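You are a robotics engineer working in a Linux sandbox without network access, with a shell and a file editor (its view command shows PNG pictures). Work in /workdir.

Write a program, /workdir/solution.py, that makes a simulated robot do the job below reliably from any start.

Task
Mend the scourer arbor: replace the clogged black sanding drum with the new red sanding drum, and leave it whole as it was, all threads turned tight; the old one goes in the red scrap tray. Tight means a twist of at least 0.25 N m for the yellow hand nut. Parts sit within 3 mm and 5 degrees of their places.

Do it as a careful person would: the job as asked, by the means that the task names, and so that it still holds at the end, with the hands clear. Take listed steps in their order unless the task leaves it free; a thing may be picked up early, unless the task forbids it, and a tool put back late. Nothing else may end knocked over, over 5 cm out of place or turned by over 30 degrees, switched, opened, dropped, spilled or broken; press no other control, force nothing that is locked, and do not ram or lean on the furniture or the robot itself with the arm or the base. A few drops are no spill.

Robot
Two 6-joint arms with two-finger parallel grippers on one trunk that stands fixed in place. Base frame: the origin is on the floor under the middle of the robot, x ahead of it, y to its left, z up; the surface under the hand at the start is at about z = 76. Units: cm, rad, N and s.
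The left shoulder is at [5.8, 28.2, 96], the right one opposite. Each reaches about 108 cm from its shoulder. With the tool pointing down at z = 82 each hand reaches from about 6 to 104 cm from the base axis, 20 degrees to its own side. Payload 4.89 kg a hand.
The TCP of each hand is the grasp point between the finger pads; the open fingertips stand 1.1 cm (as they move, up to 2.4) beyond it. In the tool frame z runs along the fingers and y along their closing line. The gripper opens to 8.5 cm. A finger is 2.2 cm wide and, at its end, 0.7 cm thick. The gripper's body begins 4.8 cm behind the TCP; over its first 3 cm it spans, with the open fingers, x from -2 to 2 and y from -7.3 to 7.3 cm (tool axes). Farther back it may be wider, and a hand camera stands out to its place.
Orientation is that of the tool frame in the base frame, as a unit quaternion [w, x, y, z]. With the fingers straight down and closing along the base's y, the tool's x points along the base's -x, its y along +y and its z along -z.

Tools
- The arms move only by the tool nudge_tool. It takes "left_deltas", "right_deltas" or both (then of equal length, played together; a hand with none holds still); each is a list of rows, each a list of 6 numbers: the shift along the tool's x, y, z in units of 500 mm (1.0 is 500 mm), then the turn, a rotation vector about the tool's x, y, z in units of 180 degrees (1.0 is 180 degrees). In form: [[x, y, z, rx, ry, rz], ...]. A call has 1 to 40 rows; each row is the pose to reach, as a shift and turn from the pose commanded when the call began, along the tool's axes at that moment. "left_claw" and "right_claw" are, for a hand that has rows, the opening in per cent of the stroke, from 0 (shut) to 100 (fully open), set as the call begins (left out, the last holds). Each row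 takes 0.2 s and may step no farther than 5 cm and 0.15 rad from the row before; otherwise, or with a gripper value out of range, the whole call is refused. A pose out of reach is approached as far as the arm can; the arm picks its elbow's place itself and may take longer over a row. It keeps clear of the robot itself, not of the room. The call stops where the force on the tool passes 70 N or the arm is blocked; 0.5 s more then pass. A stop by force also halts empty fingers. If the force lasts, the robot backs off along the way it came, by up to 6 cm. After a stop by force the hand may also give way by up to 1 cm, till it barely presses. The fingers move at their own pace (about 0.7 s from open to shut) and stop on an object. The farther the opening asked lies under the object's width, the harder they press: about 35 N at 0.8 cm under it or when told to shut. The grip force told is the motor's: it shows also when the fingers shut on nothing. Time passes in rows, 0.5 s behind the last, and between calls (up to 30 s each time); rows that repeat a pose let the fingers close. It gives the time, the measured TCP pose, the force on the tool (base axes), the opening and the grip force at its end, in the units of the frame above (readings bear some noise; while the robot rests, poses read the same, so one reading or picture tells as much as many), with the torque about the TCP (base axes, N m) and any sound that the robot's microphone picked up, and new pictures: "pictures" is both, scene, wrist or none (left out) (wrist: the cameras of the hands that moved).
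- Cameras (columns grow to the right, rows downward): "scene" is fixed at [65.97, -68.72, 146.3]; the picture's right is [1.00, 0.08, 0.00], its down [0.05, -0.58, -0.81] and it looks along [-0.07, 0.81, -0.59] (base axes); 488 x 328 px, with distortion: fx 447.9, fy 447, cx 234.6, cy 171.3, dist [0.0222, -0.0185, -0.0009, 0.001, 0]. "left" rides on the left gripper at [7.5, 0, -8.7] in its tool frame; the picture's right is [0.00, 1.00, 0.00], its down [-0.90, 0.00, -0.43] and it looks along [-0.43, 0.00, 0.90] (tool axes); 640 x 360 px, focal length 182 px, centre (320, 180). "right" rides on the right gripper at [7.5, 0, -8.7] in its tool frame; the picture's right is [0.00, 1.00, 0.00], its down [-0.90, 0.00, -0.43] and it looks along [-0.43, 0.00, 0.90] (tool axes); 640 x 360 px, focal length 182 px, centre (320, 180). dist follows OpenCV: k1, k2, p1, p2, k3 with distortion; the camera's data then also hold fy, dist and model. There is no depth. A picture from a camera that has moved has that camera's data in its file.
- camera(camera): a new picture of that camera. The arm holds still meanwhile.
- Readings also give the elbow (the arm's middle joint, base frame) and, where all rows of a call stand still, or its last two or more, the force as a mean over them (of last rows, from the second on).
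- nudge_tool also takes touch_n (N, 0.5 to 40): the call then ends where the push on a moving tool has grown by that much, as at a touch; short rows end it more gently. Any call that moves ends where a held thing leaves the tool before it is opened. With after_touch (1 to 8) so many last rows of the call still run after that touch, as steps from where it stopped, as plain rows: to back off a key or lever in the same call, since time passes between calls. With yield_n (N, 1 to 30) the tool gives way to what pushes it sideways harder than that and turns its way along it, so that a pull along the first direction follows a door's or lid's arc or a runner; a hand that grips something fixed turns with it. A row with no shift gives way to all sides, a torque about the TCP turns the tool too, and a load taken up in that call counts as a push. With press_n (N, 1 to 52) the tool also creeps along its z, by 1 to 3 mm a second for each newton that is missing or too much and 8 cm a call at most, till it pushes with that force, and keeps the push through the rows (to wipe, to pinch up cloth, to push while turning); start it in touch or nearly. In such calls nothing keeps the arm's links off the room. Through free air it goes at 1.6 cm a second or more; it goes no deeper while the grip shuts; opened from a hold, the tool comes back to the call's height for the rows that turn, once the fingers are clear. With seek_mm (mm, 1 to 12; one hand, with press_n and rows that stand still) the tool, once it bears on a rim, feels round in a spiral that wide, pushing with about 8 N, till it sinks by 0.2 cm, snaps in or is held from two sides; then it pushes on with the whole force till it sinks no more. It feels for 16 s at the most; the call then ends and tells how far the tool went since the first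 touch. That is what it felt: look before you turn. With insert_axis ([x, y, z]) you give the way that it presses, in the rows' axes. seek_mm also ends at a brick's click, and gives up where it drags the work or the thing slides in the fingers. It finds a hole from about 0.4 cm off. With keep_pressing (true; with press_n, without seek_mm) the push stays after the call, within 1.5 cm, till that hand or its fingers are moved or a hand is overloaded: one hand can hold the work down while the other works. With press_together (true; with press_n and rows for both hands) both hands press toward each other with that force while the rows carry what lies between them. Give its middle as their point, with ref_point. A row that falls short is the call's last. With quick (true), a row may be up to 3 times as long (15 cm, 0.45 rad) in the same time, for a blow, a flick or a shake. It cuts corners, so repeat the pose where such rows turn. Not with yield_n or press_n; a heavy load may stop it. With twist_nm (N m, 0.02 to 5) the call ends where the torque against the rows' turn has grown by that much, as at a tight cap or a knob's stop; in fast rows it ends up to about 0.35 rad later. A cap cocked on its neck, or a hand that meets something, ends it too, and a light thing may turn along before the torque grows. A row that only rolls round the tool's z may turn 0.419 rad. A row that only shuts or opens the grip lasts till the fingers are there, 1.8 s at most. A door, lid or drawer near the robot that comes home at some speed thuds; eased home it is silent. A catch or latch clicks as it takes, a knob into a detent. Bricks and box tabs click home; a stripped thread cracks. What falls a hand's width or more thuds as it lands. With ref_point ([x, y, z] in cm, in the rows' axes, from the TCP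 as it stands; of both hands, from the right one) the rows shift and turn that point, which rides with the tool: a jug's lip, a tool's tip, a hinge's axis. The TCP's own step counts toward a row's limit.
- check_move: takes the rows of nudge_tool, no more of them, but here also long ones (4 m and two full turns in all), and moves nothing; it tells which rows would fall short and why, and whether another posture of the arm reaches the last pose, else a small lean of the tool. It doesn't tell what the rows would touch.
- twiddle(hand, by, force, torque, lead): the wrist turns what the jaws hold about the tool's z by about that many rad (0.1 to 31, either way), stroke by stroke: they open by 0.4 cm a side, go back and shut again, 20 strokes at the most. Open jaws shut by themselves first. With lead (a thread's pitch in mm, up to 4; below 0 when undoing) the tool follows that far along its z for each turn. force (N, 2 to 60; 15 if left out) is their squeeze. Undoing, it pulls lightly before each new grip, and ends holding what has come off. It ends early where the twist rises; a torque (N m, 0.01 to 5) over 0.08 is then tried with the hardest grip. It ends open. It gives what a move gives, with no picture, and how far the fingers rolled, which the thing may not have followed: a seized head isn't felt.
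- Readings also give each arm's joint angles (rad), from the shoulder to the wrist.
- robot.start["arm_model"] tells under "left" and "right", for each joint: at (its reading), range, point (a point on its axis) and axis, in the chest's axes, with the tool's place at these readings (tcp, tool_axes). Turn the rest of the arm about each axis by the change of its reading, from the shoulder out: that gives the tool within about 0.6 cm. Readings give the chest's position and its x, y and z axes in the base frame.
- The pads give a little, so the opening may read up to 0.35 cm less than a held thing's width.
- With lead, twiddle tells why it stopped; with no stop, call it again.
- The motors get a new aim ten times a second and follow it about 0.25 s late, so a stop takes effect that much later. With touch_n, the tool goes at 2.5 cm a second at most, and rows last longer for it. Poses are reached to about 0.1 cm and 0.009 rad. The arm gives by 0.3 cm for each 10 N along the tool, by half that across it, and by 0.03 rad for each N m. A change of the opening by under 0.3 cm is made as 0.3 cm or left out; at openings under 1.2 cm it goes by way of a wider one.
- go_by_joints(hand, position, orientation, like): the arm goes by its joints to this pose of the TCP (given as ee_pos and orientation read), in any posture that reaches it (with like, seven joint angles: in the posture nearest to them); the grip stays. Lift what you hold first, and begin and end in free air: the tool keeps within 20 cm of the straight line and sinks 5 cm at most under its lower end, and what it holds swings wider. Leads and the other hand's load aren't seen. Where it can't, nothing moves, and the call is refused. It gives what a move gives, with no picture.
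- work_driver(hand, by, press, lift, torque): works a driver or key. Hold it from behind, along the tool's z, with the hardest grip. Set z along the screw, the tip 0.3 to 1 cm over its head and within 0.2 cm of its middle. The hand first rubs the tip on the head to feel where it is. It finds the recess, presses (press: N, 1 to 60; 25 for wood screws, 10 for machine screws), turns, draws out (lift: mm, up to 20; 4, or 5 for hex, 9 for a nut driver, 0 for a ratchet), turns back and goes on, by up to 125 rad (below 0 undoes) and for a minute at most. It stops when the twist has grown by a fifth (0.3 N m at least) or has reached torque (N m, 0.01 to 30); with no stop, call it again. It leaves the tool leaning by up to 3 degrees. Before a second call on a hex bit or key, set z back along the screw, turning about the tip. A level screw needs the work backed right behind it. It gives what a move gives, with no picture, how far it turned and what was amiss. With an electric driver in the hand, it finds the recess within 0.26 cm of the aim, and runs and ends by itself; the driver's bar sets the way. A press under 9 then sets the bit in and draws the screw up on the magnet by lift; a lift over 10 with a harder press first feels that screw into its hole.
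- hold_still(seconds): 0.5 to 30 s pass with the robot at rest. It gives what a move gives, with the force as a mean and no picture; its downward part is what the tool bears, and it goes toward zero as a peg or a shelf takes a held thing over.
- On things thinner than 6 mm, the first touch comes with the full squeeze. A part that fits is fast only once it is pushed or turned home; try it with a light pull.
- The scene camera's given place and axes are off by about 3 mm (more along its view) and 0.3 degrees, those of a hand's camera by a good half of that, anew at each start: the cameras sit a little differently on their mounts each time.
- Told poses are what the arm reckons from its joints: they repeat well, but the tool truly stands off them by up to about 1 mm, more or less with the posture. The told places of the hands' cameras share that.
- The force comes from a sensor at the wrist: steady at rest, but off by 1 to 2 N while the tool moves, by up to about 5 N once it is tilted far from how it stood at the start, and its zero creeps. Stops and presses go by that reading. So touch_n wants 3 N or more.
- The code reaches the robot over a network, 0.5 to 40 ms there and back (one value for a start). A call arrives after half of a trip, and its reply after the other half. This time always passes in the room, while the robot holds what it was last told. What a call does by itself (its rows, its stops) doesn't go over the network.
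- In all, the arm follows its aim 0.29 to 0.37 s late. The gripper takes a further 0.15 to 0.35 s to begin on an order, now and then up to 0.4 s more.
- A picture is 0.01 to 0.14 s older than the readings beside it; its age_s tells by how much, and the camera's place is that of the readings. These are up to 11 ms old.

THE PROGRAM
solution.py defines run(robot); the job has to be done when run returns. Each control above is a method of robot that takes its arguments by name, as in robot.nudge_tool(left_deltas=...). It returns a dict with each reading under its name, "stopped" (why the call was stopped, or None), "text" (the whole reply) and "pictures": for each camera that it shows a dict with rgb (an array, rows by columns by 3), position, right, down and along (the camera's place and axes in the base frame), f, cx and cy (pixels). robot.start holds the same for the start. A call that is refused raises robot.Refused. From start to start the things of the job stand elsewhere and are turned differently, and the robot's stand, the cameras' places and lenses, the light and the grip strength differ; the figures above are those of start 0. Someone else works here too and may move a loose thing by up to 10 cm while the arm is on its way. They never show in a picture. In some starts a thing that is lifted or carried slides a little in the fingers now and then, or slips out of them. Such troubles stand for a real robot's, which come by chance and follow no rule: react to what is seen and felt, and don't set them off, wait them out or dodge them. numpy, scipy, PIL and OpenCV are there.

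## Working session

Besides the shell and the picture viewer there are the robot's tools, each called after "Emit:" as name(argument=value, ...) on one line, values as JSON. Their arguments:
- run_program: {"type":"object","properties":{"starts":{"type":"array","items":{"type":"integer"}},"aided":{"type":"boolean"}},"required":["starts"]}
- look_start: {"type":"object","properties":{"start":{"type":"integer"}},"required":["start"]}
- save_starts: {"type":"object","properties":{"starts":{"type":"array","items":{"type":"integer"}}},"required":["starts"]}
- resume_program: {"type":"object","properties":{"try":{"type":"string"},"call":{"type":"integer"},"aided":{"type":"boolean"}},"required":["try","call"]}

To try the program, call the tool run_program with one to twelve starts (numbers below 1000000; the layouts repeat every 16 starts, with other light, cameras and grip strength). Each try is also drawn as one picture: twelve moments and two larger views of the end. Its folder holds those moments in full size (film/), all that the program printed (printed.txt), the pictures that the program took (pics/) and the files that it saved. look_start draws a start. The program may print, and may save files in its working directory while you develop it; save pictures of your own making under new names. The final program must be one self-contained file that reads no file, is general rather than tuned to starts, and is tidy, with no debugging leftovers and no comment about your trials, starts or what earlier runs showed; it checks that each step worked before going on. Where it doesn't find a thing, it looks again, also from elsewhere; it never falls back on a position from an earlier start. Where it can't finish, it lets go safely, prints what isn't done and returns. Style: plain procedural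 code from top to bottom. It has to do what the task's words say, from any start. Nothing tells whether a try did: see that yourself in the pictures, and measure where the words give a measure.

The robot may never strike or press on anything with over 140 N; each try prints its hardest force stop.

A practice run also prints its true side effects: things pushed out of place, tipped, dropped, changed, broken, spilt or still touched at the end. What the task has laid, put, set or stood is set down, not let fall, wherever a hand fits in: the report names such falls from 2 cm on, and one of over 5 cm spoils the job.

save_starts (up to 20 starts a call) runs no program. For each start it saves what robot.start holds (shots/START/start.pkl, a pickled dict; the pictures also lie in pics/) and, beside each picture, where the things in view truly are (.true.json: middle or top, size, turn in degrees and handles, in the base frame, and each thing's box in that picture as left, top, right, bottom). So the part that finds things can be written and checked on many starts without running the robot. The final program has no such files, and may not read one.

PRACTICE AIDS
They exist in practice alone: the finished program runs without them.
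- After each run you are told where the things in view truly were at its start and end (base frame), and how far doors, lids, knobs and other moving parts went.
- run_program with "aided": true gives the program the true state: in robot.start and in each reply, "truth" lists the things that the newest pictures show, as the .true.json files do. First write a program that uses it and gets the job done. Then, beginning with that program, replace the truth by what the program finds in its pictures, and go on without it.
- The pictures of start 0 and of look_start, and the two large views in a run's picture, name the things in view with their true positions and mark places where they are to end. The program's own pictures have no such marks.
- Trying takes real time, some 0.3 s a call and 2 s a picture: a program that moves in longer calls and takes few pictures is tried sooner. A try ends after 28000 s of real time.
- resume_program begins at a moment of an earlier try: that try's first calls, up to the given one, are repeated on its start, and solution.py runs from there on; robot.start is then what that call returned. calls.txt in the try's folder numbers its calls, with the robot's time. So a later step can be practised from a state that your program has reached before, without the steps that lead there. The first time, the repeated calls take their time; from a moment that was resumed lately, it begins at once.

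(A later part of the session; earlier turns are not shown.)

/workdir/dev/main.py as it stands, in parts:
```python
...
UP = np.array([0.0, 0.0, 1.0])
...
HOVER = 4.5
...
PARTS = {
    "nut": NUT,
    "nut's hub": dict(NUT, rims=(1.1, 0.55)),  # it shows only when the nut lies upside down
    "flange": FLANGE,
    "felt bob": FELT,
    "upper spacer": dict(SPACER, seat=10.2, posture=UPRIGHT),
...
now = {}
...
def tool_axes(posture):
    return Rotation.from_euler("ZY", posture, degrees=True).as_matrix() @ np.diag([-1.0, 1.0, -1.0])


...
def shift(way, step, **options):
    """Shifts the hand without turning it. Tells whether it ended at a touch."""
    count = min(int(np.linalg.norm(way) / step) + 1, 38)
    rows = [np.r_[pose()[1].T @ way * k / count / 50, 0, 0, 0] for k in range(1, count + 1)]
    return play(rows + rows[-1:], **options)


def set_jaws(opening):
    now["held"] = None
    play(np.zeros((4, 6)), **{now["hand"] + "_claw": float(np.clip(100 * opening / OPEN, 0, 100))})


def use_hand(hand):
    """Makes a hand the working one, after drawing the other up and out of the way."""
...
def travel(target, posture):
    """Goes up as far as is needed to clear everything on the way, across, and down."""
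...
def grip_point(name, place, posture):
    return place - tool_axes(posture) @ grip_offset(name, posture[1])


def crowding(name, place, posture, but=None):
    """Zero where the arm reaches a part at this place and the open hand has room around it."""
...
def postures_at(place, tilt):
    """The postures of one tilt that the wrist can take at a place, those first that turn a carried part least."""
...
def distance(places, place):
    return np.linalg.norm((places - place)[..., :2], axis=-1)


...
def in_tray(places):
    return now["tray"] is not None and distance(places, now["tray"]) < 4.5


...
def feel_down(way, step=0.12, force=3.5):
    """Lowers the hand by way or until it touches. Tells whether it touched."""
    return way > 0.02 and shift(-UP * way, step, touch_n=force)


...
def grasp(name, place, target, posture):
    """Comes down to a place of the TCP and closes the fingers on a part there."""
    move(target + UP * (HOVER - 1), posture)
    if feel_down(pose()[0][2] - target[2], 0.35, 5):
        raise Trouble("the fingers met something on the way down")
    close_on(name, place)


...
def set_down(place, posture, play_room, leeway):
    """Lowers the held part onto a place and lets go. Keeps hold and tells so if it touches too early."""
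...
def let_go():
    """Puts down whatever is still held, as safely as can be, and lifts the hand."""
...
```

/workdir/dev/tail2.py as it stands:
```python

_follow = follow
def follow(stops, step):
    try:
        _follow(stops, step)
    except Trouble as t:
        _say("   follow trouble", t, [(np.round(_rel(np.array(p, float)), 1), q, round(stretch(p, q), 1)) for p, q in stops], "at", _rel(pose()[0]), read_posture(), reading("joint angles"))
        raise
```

```bash
cd /workdir && cat > dev/far.py <<'E'


# ---- development only: the left arm displaces parts behind the program's back
def _displace(name, offset):
    place, A = now["places"][name].copy(), now["arbor"]
    if distance(place, np.array([6., 42, 0])) > 86: return
    target = A + (*offset[:2], 0)
    if any(distance(target, p) < 6.5 for n, p in now["places"].items() if n != name): return
    use_hand("left")
    try:
        across = now["tray yaw"] if in_tray(place) else None
        tilt = -35.0 if len(offset) > 2 else 0.0
        posture = min(postures_at(place, tilt), key=lambda p: crowding(name, place, p) + (0 if across is None else abs((p[0] - across + 90) % 180 - 90)))
        travel(grip_point(name, place, posture) + UP * HOVER, posture); set_jaws(PARTS[name]["width"] + 2)
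        grasp(name, place, grip_point(name, place, posture), posture); shift(UP * 3, 0.5)
        if tilt:
            end = min(postures_at(target, 55.0), key=lambda p: crowding(name, target, p))
            travel(target + UP * 8 - tool_axes(end) @ now["offset"], end); feel_down(3, 0.4) or feel_down(4.4)
            set_jaws(PARTS[name]["width"] + 2); shift(UP * HOVER, 1.5)
        else:
            set_down(target, min(postures_at(target, 0.0), key=lambda p: crowding(name, target, p)), 1.6, 2)
        print("displaced", name, (place - A)[:2], "->", offset, "t", now["reply"]["t"])
    except Trouble as e:
        print("displacing", name, e); let_go()
    now["places"][name] = place; now["scrapped"] = now["scrapped"] and name != "old drum"
    if distance(place, target) > 12 and name != "upper spacer": del now["places"][name]
_work_on = work_on
def work_on(name, action, is_done):
    plan = PLANS[tuple(int(round(v)) for v in now["arbor"][:2])]
    if action.__name__ == "put_on" and name in plan: _displace(name, plan[name])
    _work_on(name, action, is_done)
    if name == "old drum" and name in plan:
        _displace(name, plan.pop(name)); _work_on(name, action, is_done)
PLANS = {(76, 4): {"old drum": (8, -5), "lower spacer": (8, 12), "blue drum": (2, 22, "side"), "upper spacer": (0, 25), "felt bob": (8, 14), "flange": (8, 7), "nut": (4, 18)},
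         (71, 4): {"old drum": (4, 23), "new drum": (7, 19), "lower spacer": (9, 12), "blue drum": (4, 20, "side"), "upper spacer": (8, 17), "felt bob": (2, 26), "flange": (10, 8), "nut": (7, 14)},
         (66, 4): {"old drum": (1, 25), "lower spacer": (6, 22), "blue drum": (8, 15), "felt bob": (3, 22, "side"), "flange": (0, 28), "nut": (4, 22)}}
E
cat dev/main.py dev/tail.py dev/tail2.py dev/far.py > solution.py; python3 -c "import solution"; rm -f trace.txt
```

```text
(no output)
```

Emit:
run_program(starts=[97,100,104])

```text
start 97: the program ran to its end; ended at 1724 s after 602 calls; force stops 0; side effects: none; picture: runs/035_start97/film.png
truly, at the start (base frame, cm): new red sanding drum middle [64.6, -15.4, 77.5], turned 142.0 degrees; arbor spacer middle [76.0, 4.0, 83.2], turned -90.0 degrees; blue sanding drum middle [76.0, 4.0, 85.0], turned -90.0 degrees; felt bob middle [76.0, 4.0, 88.4], turned -90.0 degrees; arbor flange middle [76.0, 4.0, 89.9], turned -90.0 degrees; yellow hand nut middle [76.0, 4.0, 91.3], turned -90.0 degrees; clogged black sanding drum middle [76.0, 4.0, 81.1], turned -90.0 degrees; red scrap tray top [66.0, 29.0, 76.4], turned -90.0 degrees; red scrap tray middle [66.0, 29.0, 77.5], turned -90.0 degrees
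truly, at the end (base frame, cm): new red sanding drum middle [76.0, 4.0, 81.1], turned 142.0 degrees; arbor spacer middle [76.0, 4.0, 83.2], turned -91.0 degrees; blue sanding drum middle [76.0, 4.0, 85.0], turned 118.0 degrees; felt bob middle [76.0, 4.0, 88.4], turned -166.0 degrees; arbor flange middle [76.0, 4.0, 89.9], turned 165.0 degrees; yellow hand nut middle [76.0, 4.0, 91.3], turned -63.0 degrees; clogged black sanding drum middle [66.5, 28.9, 77.9], turned 60.0 degrees; red scrap tray top [66.2, 28.6, 76.4], turned -90.0 degrees; low carton left flap middle [106.5, -6.5, 91.4], turned to 110.0 degrees (shut 0.0, open 150.0); low carton front flap middle [96.2, -21.0, 81.9], turned to -60.0 degrees (shut 0.0, open 150.0)
truly, parts that move: low carton front flap turns from 0 (shut) to 150 (open) degrees: -60 at the start, -60 to -60 on the way, -60 at the end; low carton left flap turns from 0 (shut) to 150 (open) degrees: 110 at the start, 110 to 110 on the way, 110 at the end; low carton right flap turns from 0 (shut) to 150 (open) degrees: 176 at the start, 176 to 176 on the way, 176 at the end; low carton back flap turns from 0 (shut) to 150 (open) degrees: 125 at the start, 125 to 125 on the way, 125 at the end
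displaced old drum [-9.43 25.08] -> (8, -5) t 562.9
displaced blue drum [-1.94 13.72] -> (2, 22, 'side') t 762.4
displaced upper spacer [-13.91   0.89] -> (0, 25) t 976.9
The upper spacer: the fingers did not close on it. Looking again.
The upper spacer: the fingers did not close on it. Looking again.
displaced felt bob [-9.91 -9.04] -> (8, 14) t 1207.3
displaced flange [-10.61   9.95] -> (8, 7) t 1371.0
Done: the arbor is whole, its nut bears 0.53 N m, and the old drum is in the tray.

start 100: the program ran to its end; ended at 1866 s after 658 calls; force stops 0; side effects: none; picture: runs/035_start100/film.png
truly, at the start (base frame, cm): new red sanding drum middle [71.3, -18.3, 77.5], turned -179.0 degrees; blue sanding drum middle [71.0, 4.0, 85.0], turned -90.0 degrees; felt bob middle [71.0, 4.0, 88.4], turned -90.0 degrees; arbor flange middle [71.0, 4.0, 89.9], turned -90.0 degrees; yellow hand nut middle [71.0, 4.0, 91.3], turned -90.0 degrees; clogged black sanding drum middle [71.0, 4.0, 81.1], turned -90.0 degrees; red scrap tray top [61.0, 29.0, 76.4], turned -90.0 degrees; red scrap tray middle [61.0, 29.0, 77.5], turned -90.0 degrees; tipped sole middle [64.7, -59.2, 86.7], turned -34.0 degrees; tipped sole middle [56.0, -63.4, 93.7], turned 129.0 degrees; tipped sole middle [55.6, -56.8, 83.4], turned 13.0 degrees
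truly, at the end (base frame, cm): new red sanding drum middle [71.0, 4.0, 81.1], turned -179.0 degrees; blue sanding drum middle [71.0, 4.0, 85.0], turned 90.0 degrees; felt bob middle [71.0, 4.0, 88.4], turned -135.0 degrees; arbor flange middle [71.0, 3.9, 89.9], turned 165.0 degrees; yellow hand nut middle [71.0, 4.0, 91.3], turned -64.0 degrees; clogged black sanding drum middle [60.9, 28.7, 77.9], turned 135.0 degrees; red scrap tray top [61.0, 28.6, 76.4], turned -90.0 degrees; low carton left flap middle [101.5, -6.5, 91.4], turned to 110.0 degrees (shut 0.0, open 150.0); low carton front flap middle [91.2, -21.0, 81.9], turned to -60.0 degrees (shut 0.0, open 150.0)
truly, parts that move: low carton left flap turns from 0 (shut) to 150 (open) degrees: 110 at the start, 110 to 110 on the way, 110 at the end; low carton front flap turns from 0 (shut) to 150 (open) degrees: -60 at the start, -60 to -60 on the way, -60 at the end; low carton right flap turns from 0 (shut) to 150 (open) degrees: 176 at the start, 176 to 176 on the way, 176 at the end; low carton back flap turns from 0 (shut) to 150 (open) degrees: 125 at the start, 125 to 125 on the way, 125 at the end
displaced old drum [-10.06  24.82] -> (4, 23) t 549.0
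displaced lower spacer [-15.98   1.77] -> (9, 12) t 703.1
displaced blue drum [-2.15 13.74] -> (4, 20, 'side') t 908.5
displaced upper spacer [  4.17 -11.01] -> (8, 17) t 1107.7
displaced felt bob [-12.97  -6.91] -> (2, 26) t 1273.6
displaced flange [-10.96  10.11] -> (10, 8) t 1419.3
displaced nut [ -4.91 -14.05] -> (7, 14) t 1564.2
Done: the arbor is whole, its nut bears 0.39 N m, and the old drum is in the tray.

start 104: the program ran to its end; ended at 1723 s after 605 calls; force stops 0; side effects: none; picture: runs/035_start104/film.png
truly, at the start (base frame, cm): new red sanding drum middle [60.2, -5.8, 77.5], turned -180.0 degrees; blue sanding drum middle [66.0, 4.0, 85.0], turned -90.0 degrees; felt bob middle [66.0, 4.0, 88.4], turned -90.0 degrees; arbor flange middle [66.0, 4.0, 89.9], turned -90.0 degrees; yellow hand nut middle [66.0, 4.0, 91.3], turned -90.0 degrees; clogged black sanding drum middle [66.0, 4.0, 81.1], turned -90.0 degrees; red scrap tray top [56.0, 29.0, 76.4], turned -90.0 degrees; red scrap tray middle [56.0, 29.0, 77.5], turned -90.0 degrees
truly, at the end (base frame, cm): new red sanding drum middle [66.0, 4.0, 81.1], turned 177.0 degrees; arbor spacer middle [66.0, 4.0, 83.2], turned 162.0 degrees; blue sanding drum middle [66.0, 4.0, 85.0], turned -137.0 degrees; arbor spacer middle [66.0, 4.0, 86.8], turned -90.0 degrees; felt bob middle [66.0, 4.0, 88.4], turned 151.0 degrees; arbor flange middle [66.0, 4.0, 89.9], turned -150.0 degrees; yellow hand nut middle [66.0, 4.0, 91.3], turned -168.0 degrees; clogged black sanding drum middle [55.9, 29.4, 77.9], turned 165.0 degrees; red scrap tray top [56.0, 28.9, 76.4], turned -90.0 degrees; low carton left flap middle [96.5, -6.5, 91.4], turned to 110.0 degrees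 (shut 0.0, open 150.0); low carton front flap middle [86.2, -21.0, 81.9], turned to -60.0 degrees (shut 0.0, open 150.0); arbor leaflet middle [93.8, 15.3, 89.3], turned -48.0 degrees
truly, parts that move: low carton left flap turns from 0 (shut) to 150 (open) degrees: 110 at the start, 110 to 110 on the way, 110 at the end; low carton front flap turns from 0 (shut) to 150 (open) degrees: -60 at the start, -60 to -60 on the way, -60 at the end; low carton right flap turns from 0 (shut) to 150 (open) degrees: 176 at the start, 176 to 176 on the way, 176 at the end; low carton back flap turns from 0 (shut) to 150 (open) degrees: 125 at the start, 125 to 125 on the way, 125 at the end
displaced old drum [-10.08  25.6 ] -> (1, 25) t 539.8
displaced lower spacer [-14.1  -14.98] -> (6, 22) t 704.3
displacing blue drum the fingers did not close on it
displaced felt bob [ -4.99 -19.68] -> (3, 22, 'side') t 1108.4
displaced flange [-11.11   9.47] -> (0, 28) t 1269.9
displaced nut [  3.03 -15.01] -> (4, 22) t 1416.4
Done: the arbor is whole, its nut bears 0.41 N m, and the old drum is in the tray.
```

```bash
cd /workdir && cp dev/main.py solution.py && cp dev/main.py dev/main_v8.py && awk '/== tighten/{f=1} f' runs/035_start104/trace.txt | grep -E "tighten|twiddle|Tz" | cut -c1-210 | head -20; grep -hE "blocked|follow trouble" runs/035_*/trace.txt | cut -c1-200; awk 'length>120' solution.py; python3 - <<'E'
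import ast,re
s=open('/workdir/solution.py').read(); t=ast.parse(s)
names=[n.name for n in t.body if isinstance(n,(ast.FunctionDef,ast.ClassDef))]
for n in t.body:
    if isinstance(n,ast.Assign):
        names+=[x.id for tg in n.targets for x in ast.walk(tg) if isinstance(x,ast.Name)]
print('unused:',[n for n in names if len(re.findall(r'\b'+n+r'\b',s))<2], len(s.split('\n')))
E
sed -n '1,30p;/^def use_hand/,/^# ---/p;/^def travel/,/^def grip_offset/p;/^def gather/,/^def set_down/p' solution.py
```

```text
  1521 == tighten ()
  1588    call twiddle ['hand', 'by', 'lead', 'force', 'torque'] [ 0.08  0.11 17.82] F [0.35, -0.26, 0.4] Tz 0.0 w 5.61 g 0.0   16.232
  1658    call twiddle ['hand', 'by', 'lead', 'force', 'torque'] [ 0.12  0.17 17.46] F [0.6, -1.26, 0.62] Tz 0.02 w 5.67 g 0.0   15.708
  1709    call twiddle ['hand', 'by', 'lead', 'force', 'torque'] [ 0.1   0.13 17.34] F [0.55, -0.5, -0.08] Tz 0.01 w 5.64 g 0.1 the twist at the wrist rose to the torque asked for  6.65
  1712    call nudge_tool ['right_claw'] [ 0.1   0.13 17.34] F [0.5, -0.52, 0.48] Tz 0.08 w 3.72 g 28.4   
  1712    call nudge_tool [] [ 0.1   0.13 17.33] F [0.5, -1.8, 1.1] Tz 0.17 w 3.72 g 28.7   
  1715    call nudge_tool [] [ 0.1   0.13 17.33] F [1.2, 0.5, 0.1] Tz 0.42 w 3.72 g 28.6   
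  1718    call nudge_tool ['right_claw'] [ 0.1   0.13 17.33] F [0.41, -0.4, -0.02] Tz 0.01 w 5.42 g 0.0   
  1722    call nudge_tool ['right_claw'] [-3.99 -9.99 32.  ] F [0.37, 0.27, 0.71] Tz -0.01 w 8.53 g 0.0   
unused: ['run'] 1105
"""Mends the scourer arbor.

The nut and the parts under it are taken off and parked on the bench, the clogged drum goes
into the scrap tray, and the stack is rebuilt on the new drum and screwed tight.
The right hand does the work; the left one only brings back parts that stray beyond its reach.
Lengths are in cm and angles in degrees. A part's place is the middle of its foot.
"""
import itertools

import cv2
import numpy as np
from scipy import ndimage
from scipy.optimize import least_squares
from scipy.spatial.transform import Rotation

UP = np.array([0.0, 0.0, 1.0])
BENCH = 76.0
SIDES = {"right": 1, "left": -1}  # the left arm is the mirror image of the right one
SHOULDER = np.array([5.8, -28.2, 96.0])
REST = np.array([30.0, -40.0, BENCH + 46])
ARM_BASE = np.array([6.0, -42.0, 96.0])  # where the axes of the arm's first two joints cross
FOLDED, REACH = 20.0, 80.0  # the wrist's first joint moves freely between these distances from it
UPRIGHT_REACH = 87.0  # and up to this one, measured level, the upright hand can lift a part over the rod
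WRIST_RADIUS = 8.5
WOOD = np.array([0.17, -0.29, 4.7])  # log red/green, log blue/green and log brightness
ROD = 16.3  # height of the rod's end and of the tight nut's top
THREAD_START = 15.3  # height of the nut's foot where its thread begins to bite
SEATED = 0.9  # a part seen less than this over its seat is taken to rest on it
PITCH_MM = 1.5
TWIST = 0.4
def use_hand(hand):
    """Makes a hand the working one, after drawing the other up and out of the way."""
    if hand != now["hand"]:
        tcp, posture = pose()[0], read_posture()
        above = within_reach(np.r_[tcp[:2], max(tcp[2], BENCH + 26)], posture)
        follow([(above, posture), (own(REST), (0, 0))], 3.5)
        now["hand"] = hand


# ---------------------------------------------------------------- keeping clear of things
def travel(target, posture):
    """Goes up as far as is needed to clear everything on the way, across, and down."""
    start, begin = pose()[0], read_posture()
    opening = reading("gripper_width")
    level = now["arbor"][2] + HOVER + 2
    across = np.linspace(np.r_[start[:2], begin], np.r_[target[:2], posture], 25)
    for x, y, *between in across:
        tcp = within_reach(np.r_[x, y, level], between)
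        depth = intrusions(hand_points(tcp, between, opening), 2.0).max()
        level += max(0, 2.7 + depth, 1 + wrist_shortfall(tcp, between))
    stops = [(within_reach(np.r_[x, y, level], between), between) for x, y, *between in across[::4]]
    if max(stretch(np.r_[x, y, max(level, start[2], target[2])], between) for x, y, *between in across) < 1:
        stops = [stop for stop, end in ((stops[0], start), (stops[-1], target)) if level > end[2] + 0.3]
    follow(stops + [(target, posture)], 3.0 if now["held"] else 3.5)


def grip_offset(name, tilt):
def gather(name):
    """Takes up a loose part by feel, however it lies, after a look from straight above."""
    width, rough = PARTS[name]["width"], now["places"][name]
    view = hide_fingers(look_from(rough + (0, -7.5, ROD + 8), UPRIGHT))
    patches = [patch for patch in find_askew(view, name) if distance(patch[0], rough) < 3]
    place, across = min(patches, key=lambda patch: distance(patch[0], rough), default=(rough, None))
    on_side = across is not None
    if in_tray(place) and not on_side:
        across = now["tray yaw"]
    liked = 0.0
    if far_left(place):
        use_hand("left")
    elif name == "old drum" and far_left(now["tray"]):
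        liked = SLANTED[1]  # aslant, the hand reaches farther

    def apart(yaw, other):
        return abs((yaw - other + 90) % 180 - 90)

    def cost(posture):
        repeats = sum(apart(posture[0], yaw) < 25 for yaw in tried_at(place))
        misfit = 0 if across is None else apart(posture[0], across)
        return crowding(name, place, posture) + 10 * repeats + misfit + abs(posture[1] - liked) / 20

    tilts = (0.0, LEAN) if on_side else (0.0, LEAN, SLANTED[1])
    posture = min((posture for tilt in tilts for posture in postures_at(place, tilt)), key=cost)
    now["tried"].append((place, posture[0]))
    # Near unseen things, which may overhang, the hand feels its way in from afar and leaves along its fingers.
    way_in = tool_axes(posture)[:, 2] * (18 if now["beyond"][cells_of(place)] > -4 else 1)
    travel(grip_point(name, place, posture) + UP * HOVER - way_in, posture)
    set_jaws(width + 2.4)
    if shift(way_in, 0.5, touch_n=4):
        shift(-way_in / 3, 1.5)
        raise Trouble("the hand met something on the way down")
    feel_down(HOVER + 1.5, 0.25, 4)
    shift(UP * (fingertip(width) - fingertip(width + 2.4) + 0.2), 0.5)
    close_on(name, np.r_[place[:2], (pose()[0] + tool_axes(posture) @ grip_offset(name, posture[1]))[2]])
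    if on_side:
        now["level"] = SLANTED[1]
    shift(UP * 3.5, 0.5)
    shift(-way_in / 2, 1.0)


def set_down(place, posture, play_room, leeway):
```

```bash
cd /workdir && cmp dev/main.py solution.py && wc -l solution.py && ls runs | tail -5 && sed -n 1,330p solution.py
```

```text
1104 solution.py
034_start101
034_start97
035_start100
035_start104
035_start97
"""Mends the scourer arbor.

The nut and the parts under it are taken off and parked on the bench, the clogged drum goes
into the scrap tray, and the stack is rebuilt on the new drum and screwed tight.
The right hand does the work; the left one only brings back parts that stray beyond its reach.
Lengths are in cm and angles in degrees. A part's place is the middle of its foot.
"""
import itertools

import cv2
import numpy as np
from scipy import ndimage
from scipy.optimize import least_squares
from scipy.spatial.transform import Rotation

UP = np.array([0.0, 0.0, 1.0])
BENCH = 76.0
SIDES = {"right": 1, "left": -1}  # the left arm is the mirror image of the right one
SHOULDER = np.array([5.8, -28.2, 96.0])
REST = np.array([30.0, -40.0, BENCH + 46])
ARM_BASE = np.array([6.0, -42.0, 96.0])  # where the axes of the arm's first two joints cross
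FOLDED, REACH = 20.0, 80.0  # the wrist's first joint moves freely between these distances from it
UPRIGHT_REACH = 87.0  # and up to this one, measured level, the upright hand can lift a part over the rod
WRIST_RADIUS = 8.5
WOOD = np.array([0.17, -0.29, 4.7])  # log red/green, log blue/green and log brightness
ROD = 16.3  # height of the rod's end and of the tight nut's top
THREAD_START = 15.3  # height of the nut's foot where its thread begins to bite
SEATED = 0.9  # a part seen less than this over its seat is taken to rest on it
PITCH_MM = 1.5
TWIST = 0.4
OPEN = 8.5
HOVER = 4.5
TRIES = 9

# A posture is the hand's yaw and tilt. The low parts are held aslant, so the rod passes the palm.
UPRIGHT = (-90.0, 0.0)
SLANTED = (-90.0, 45.0)
LEAN = -25.0  # this tilt keeps the wrist off the arbor when a part lies at its foot
QUARTER_TURN = (-35.0, 55.0)  # between these tilts the hand can swing close to the bench

# seat: height of the foot on the arbor. rims: radii of the edges on the top face. bands: radii
# and colours on the top face. low: height of the fingertips over the foot. squeeze: how far the
# jaws are set under the width; little for soft parts, whose hole would close up.
NUT = dict(width=3.8, height=1.9, seat=14.4, rims=(1.81, 0.55), bands=((1.2, "yellow"),), hole=(0.05, 0.25),
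           posture=UPRIGHT, low=0.45, squeeze=1.0)
FLANGE = dict(width=4.2, height=1.0, seat=13.4, rims=(2.02, 0.65), bands=((1.4, "dark"),), hole=(-0.5, -0.2),
              posture=UPRIGHT, low=0.22, squeeze=1.0)
FELT = dict(width=5.6, height=2.0, seat=11.4, rims=(2.6, 0.6), bands=((1.3, "pale"), (2.1, "pale")),
            hole=(0.05, 0.25), posture=UPRIGHT, low=0.3, squeeze=0.5)
SPACER = dict(width=3.2, height=1.2, rims=(1.57, 0.62), bands=((1.1, "pale"),), hole=(0.05, 0.25),
              low=0.22, squeeze=1.0)
DRUM = dict(width=5.6, height=3.0, seat=3.6, posture=SLANTED, low=0.3)
PARTS = {
    "nut": NUT,
    "nut's hub": dict(NUT, rims=(1.1, 0.55)),  # it shows only when the nut lies upside down
    "flange": FLANGE,
    "felt bob": FELT,
    "upper spacer": dict(SPACER, seat=10.2, posture=UPRIGHT),
    "blue drum": dict(DRUM, width=5.0, height=2.4, seat=7.8, rims=(1.57, 2.12, 0.6),
                      bands=((1.95, "blue"),), hole=(0.05, 0.2), squeeze=0.5),
    "lower spacer": dict(SPACER, seat=6.6, posture=SLANTED),
    "old drum": dict(DRUM, rims=(2.45, 0.65), bands=((1.2, "dark"), (2.1, "dark")), hole=(-0.5, -0.2), squeeze=1.0),
    "new drum": dict(DRUM, rims=(1.84, 2.38, 0.6), bands=((2.25, "red"),), hole=(0.05, 0.2), squeeze=0.5),
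}
KNOB = 1.25  # thickness of the nut's knurled part, above its hub
KEPT = ["nut", "flange", "felt bob", "upper spacer", "blue drum", "lower spacer"]
TRAY_RADIUS, TRAY_HEIGHT, TRAY_FLOOR = 8.0, 3.0, 0.4
PLATE_HEIGHT = 1.0
PARKING_RING = 15.0  # parts wait about this far from the arbor, which leaves room around its plate
UNSEEN_HEIGHT = 12.0  # assumed for whatever stands beyond the part of the bench that was seen
FINGER_ROW = 203  # the fingers show below this row of the hand camera's picture
HELD_ROW, PALM_ROW = 172, 280  # and a held drum and the palm below these
VIEWPOINTS = [(-4, -10, 32), (-4, 14, 30), (4, -24, 28), (3, 4, 27), (-12, -2, 32)]

now = {}


class Trouble(Exception):
    """A step didn't work; it can be tried again after a new look."""


class Failed(Exception):
    """The job can't be finished."""


# ---------------------------------------------------------------- moving

def call(control, **arguments):
    now["reply"] = getattr(now["robot"], control)(**arguments)
    return now["reply"]


def reading(what):
    """The last reading of the working hand."""
    return now["reply"][f"{now['hand']}_{what}"]


def own(place):
    """A place that belongs to the right arm, as it is for the working one."""
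    return place * (1, SIDES[now["hand"]], 1)


def pose():
    w, x, y, z = reading("orientation")
    return np.array(reading("ee_pos"), float), Rotation.from_quat([x, y, z, w]).as_matrix()


def tool_axes(posture):
    return Rotation.from_euler("ZY", posture, degrees=True).as_matrix() @ np.diag([-1.0, 1.0, -1.0])


def read_posture():
    """The hand's yaw, counted on past a half turn as the wrist is wound, and its tilt."""
    axes = pose()[1]
    joints = reading("joint angles")
    yaw = np.degrees(np.arctan2(-axes[0, 1], axes[1, 1]))
    yaw += 360 * round((SIDES[now["hand"]] * np.degrees(joints[0] - joints[-1]) - yaw) / 360)
    return np.array([yaw, np.degrees(np.arctan2(axes[2, 0], -axes[2, 2]))])


def fingertip(opening):
    """How far the fingertips stand beyond the TCP; they swing forward as they close."""
    return np.sqrt(5.67 ** 2 - (opening / 2 - 0.55) ** 2) - 3.2


def gripping():
    return reading("grip_force") > 1.2 and reading("gripper_width") > 2.5


def play(rows, **options):
    """Runs rows on the working arm. Tells whether they ended at a touch that was asked for."""
    deltas = {now["hand"] + "_deltas": [list(map(float, row)) for row in rows]}
    stopped = call("nudge_tool", **deltas, **options)["stopped"] or ""
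    if "left the tool" in stopped:
        call("hold_still", seconds=1.5)
    if now["held"] and not gripping():
        raise Trouble("it slipped out of the fingers")
    if "blocked" in stopped or (stopped and not options):
        raise Trouble("the arm was stopped on its way")
    return bool(stopped)


def follow(stops, step):
    """Goes in straight lines from stop to stop; each is a place of the TCP and a posture."""
    way = [np.r_[pose()[0], read_posture()]]
    for place, posture in stops:
        stop = np.r_[place, posture]
        count = int(max(np.linalg.norm((stop - way[-1])[:3]) / step, np.linalg.norm((stop - way[-1])[3:]) / 7.5)) + 1
        way += [*np.linspace(way[-1], stop, count + 1)[1:], stop]
    for part in np.array_split(way[1:], (len(way) - 2) // 23 + 1):
        start, axes = pose()
        turns = [Rotation.from_matrix(axes.T @ tool_axes(point[3:])).as_rotvec() for point in part]
        play(np.c_[(part[:, :3] - start) @ axes / 50, np.array(turns) / np.pi])
        if np.linalg.norm(pose()[0] - part[-1, :3]) > 1.5:
            raise Trouble("the arm fell short of its goal")


def move(target, posture, step=3.5):
    follow([(target, posture)], step)


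def shift(way, step, **options):
    """Shifts the hand without turning it. Tells whether it ended at a touch."""
    count = min(int(np.linalg.norm(way) / step) + 1, 38)
    rows = [np.r_[pose()[1].T @ way * k / count / 50, 0, 0, 0] for k in range(1, count + 1)]
    return play(rows + rows[-1:], **options)


def set_jaws(opening):
    now["held"] = None
    play(np.zeros((4, 6)), **{now["hand"] + "_claw": float(np.clip(100 * opening / OPEN, 0, 100))})


def use_hand(hand):
    """Makes a hand the working one, after drawing the other up and out of the way."""
    if hand != now["hand"]:
        tcp, posture = pose()[0], read_posture()
        above = within_reach(np.r_[tcp[:2], max(tcp[2], BENCH + 26)], posture)
        follow([(above, posture), (own(REST), (0, 0))], 3.5)
        now["hand"] = hand


# ---------------------------------------------------------------- keeping clear of things

def hand_points(tcp, posture, opening):
    """Points that fill slices through the fingers, the palm, the camera and the wrist."""
    half = opening / 2
    slices = [(fingertip(opening), -1.1, 1.1, half + 0.7), (-1.5, -1.3, 1.3, half + 1.8),
              (-4.8, -2, 2, half + 3.1), (-8, -2, 2, half + 3.1), (-8, -5.6, 9.7, 3.8),
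              (-12, -5.6, 9.7, 3.8), (-17, -5, 5, 5), (-23, -5, 5, 5)]
    return tcp + np.array([(x, y, z) for z, back, front, side in slices
                           for x in np.linspace(back, front, int(front - back) // 2 + 2)
                           for y in np.linspace(-side, side, 7)]) @ tool_axes(posture).T


def cells_of(places):
    """Where places lie in the maps of the bench."""
    return tuple(np.clip(np.round(places - now["arbor"])[..., :2].astype(int) + 60, 0, 120).T)


def from_plate(places):
    """How far places lie outside the outline of the arbor's plate; below zero on it."""
    axes, sides = now["plate"]
    return (np.abs((places - now["arbor"])[..., :2] @ axes) - sides / 2).max(axis=-1)


def intrusions(points, margin, but=None):
    """How deep points lie under the tops of known things near them, and of unseen ones."""
    known = np.where(from_plate(points) < margin, PLATE_HEIGHT, -np.inf)
    discs = [(now["arbor"], 2.8, ROD)]
    discs += [(place, PARTS[name]["width"] / 2, PARTS[name]["height"])
              for name, place in now["places"].items() if name != but]
    if now["tray"] is not None and but != "tray":
        discs.append((now["tray"], TRAY_RADIUS - margin, TRAY_HEIGHT))
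    for centre, radius, height in discs:
        near = distance(points, centre) < radius + margin
        known[near] = np.maximum(known[near], height)
    unseen = np.where(now["beyond"][cells_of(points)] > 0, UNSEEN_HEIGHT, -np.inf)
    return now["arbor"][2] + np.array([known, unseen]) - points[:, 2]


def wrist_joints(tcp, posture):
    """Points along the wrist, from its last joint to its first; it stands out backward and to the arm's own side."""
    fingers, side = tool_axes(posture)[:, 2], SIDES[now["hand"]]
    last = tcp - 24.2 * fingers
    x, y, _ = last - own(ARM_BASE)
    bearing = np.arctan2(y, x) - side * np.arcsin(min(13.4 / np.hypot(x, y), 1))
    right = np.array([np.sin(bearing), -np.cos(bearing), 0])
    back = np.cross(fingers, right)
    middle = last + 10 * back / np.linalg.norm(back)
    return np.vstack([np.linspace(last, middle, 4), np.linspace(middle, middle + 12.7 * side * right, 4)])


def stretch(tcp, posture):
    """How far a pose lies beyond the arm's easy reach; below zero where it is too near."""
    span = np.linalg.norm(wrist_joints(tcp, posture)[-1] - own(ARM_BASE))
    return span - np.clip(span, FOLDED, REACH)


def within_reach(tcp, posture):
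    """A place of the TCP, moved toward the robot or away from it if the arm's reach demands it."""
    return tcp - (1.5 * stretch(tcp, posture), 0, 0)


def far_left(place):
    """Whether a place lies beyond the reach of the upright right hand, and nearer to the left one."""
    return place[1] > 0 and distance(place, ARM_BASE) > UPRIGHT_REACH


def wrist_shortfall(tcp, posture):
    """How much too low the wrist would be."""
    joints = wrist_joints(tcp, posture)
    tops = np.clip(now["beyond"][cells_of(joints)], TRAY_HEIGHT, UNSEEN_HEIGHT)
    tops[distance(joints, now["arbor"]) < WRIST_RADIUS + 2] = ROD
    return (now["arbor"][2] + tops + WRIST_RADIUS - joints[:, 2]).max()


def travel(target, posture):
    """Goes up as far as is needed to clear everything on the way, across, and down."""
    start, begin = pose()[0], read_posture()
    opening = reading("gripper_width")
    level = now["arbor"][2] + HOVER + 2
    across = np.linspace(np.r_[start[:2], begin], np.r_[target[:2], posture], 25)
    for x, y, *between in across:
        tcp = within_reach(np.r_[x, y, level], between)
        depth = intrusions(hand_points(tcp, between, opening), 2.0).max()
        level += max(0, 2.7 + depth, 1 + wrist_shortfall(tcp, between))
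    stops = [(within_reach(np.r_[x, y, level], between), between) for x, y, *between in across[::4]]
    if max(stretch(np.r_[x, y, max(level, start[2], target[2])], between) for x, y, *between in across) < 1:
        stops = [stop for stop, end in ((stops[0], start), (stops[-1], target)) if level > end[2] + 0.3]
    follow(stops + [(target, posture)], 3.0 if now["held"] else 3.5)


def grip_offset(name, tilt):
    """Where the foot of a well held part is, from the TCP, in the tool's axes."""
    part = PARTS[name]
    tip = np.array([-1.1 * tilt / 45, 0.0, fingertip(part["width"])])
    height = part["low"] + (1.1 - abs(tip[0])) * np.sin(np.radians(abs(tilt)))
    return tip - tool_axes((0, tilt)).T @ UP * height


def grip_point(name, place, posture):
    return place - tool_axes(posture) @ grip_offset(name, posture[1])


def crowding(name, place, posture, but=None):
    """Zero where the arm reaches a part at this place and the open hand has room around it."""
    tcp = grip_point(name, place, posture)
    points = hand_points(tcp, posture, PARTS[name]["width"] + 2)
    known, unseen = np.maximum(intrusions(points, 0.8, but or name) + 0.5, 0)
    return (known.sum() + np.sum(now["beyond"][cells_of(points[unseen > 0])] ** 2) / 50
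            + 100 * max(abs(stretch(tcp + UP * height, posture)) for height in (0, ROD + 3))
            + 1000 * (wrist_shortfall(tcp, posture) > 0))


def postures_at(place, tilt):
    """The postures of one tilt that the wrist can take at a place, those first that turn a carried part least."""
    side, (x, y, _) = SIDES[now["hand"]], place - own(SHOULDER)
    best = read_posture()[0] if now["held"] else side * UPRIGHT[0]
    yaws = side * (np.arange(-135, -89, 15) if tilt > 10 else np.arange(-180, 211, 15))
    return [(float(yaw), tilt) for yaw in sorted(yaws, key=lambda yaw: abs(yaw - best))
            if abs(yaw - np.degrees(np.arctan2(y, x))) < 162]


def free_yaw(name, place, tilts):
    """A yaw at which the hand has room around a part in each of these tilts, or None."""
    return next((yaw for yaw, _ in postures_at(place, max(tilts))
                 if all(crowding(name, place, (yaw, tilt)) == 0 for tilt in tilts)), None)


def parking_spot(name, tilts):
    """A bare spot near the arbor, and a yaw at which the hand has room there in these tilts."""
    arbor = now["arbor"]
    spots = grid(arbor, 30, 1.0)
    disc = np.vstack([ring(radius, 0, 20) for radius in (1, 2.5, 4, 5)])
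    spots = spots[(share_of(now["overview"], "wood", spots, disc) > 0.93) & (from_plate(spots) > 4.5)]
    costs = np.abs(distance(spots, arbor) - PARKING_RING) - 5 * np.sqrt(now["inland"][cells_of(spots)])
    costs += 4 * np.maximum(now["beyond"][cells_of(spots)] + 11, 0)
    if now["hand"] == "left":
        costs += 100 * (distance(spots, ARM_BASE) > UPRIGHT_REACH - 2)
    for place in now["places"].values():
        costs += 8 * np.maximum(9.5 - distance(spots, place), 0)
    for place in now["shunned"]:
        costs += 100 * (distance(spots, place) < 6)
    for spot in spots[np.argsort(costs)]:
        if (yaw := free_yaw(name, spot, tilts)) is not None:
            return spot, yaw
    raise Trouble("there is no room to put it down")
```

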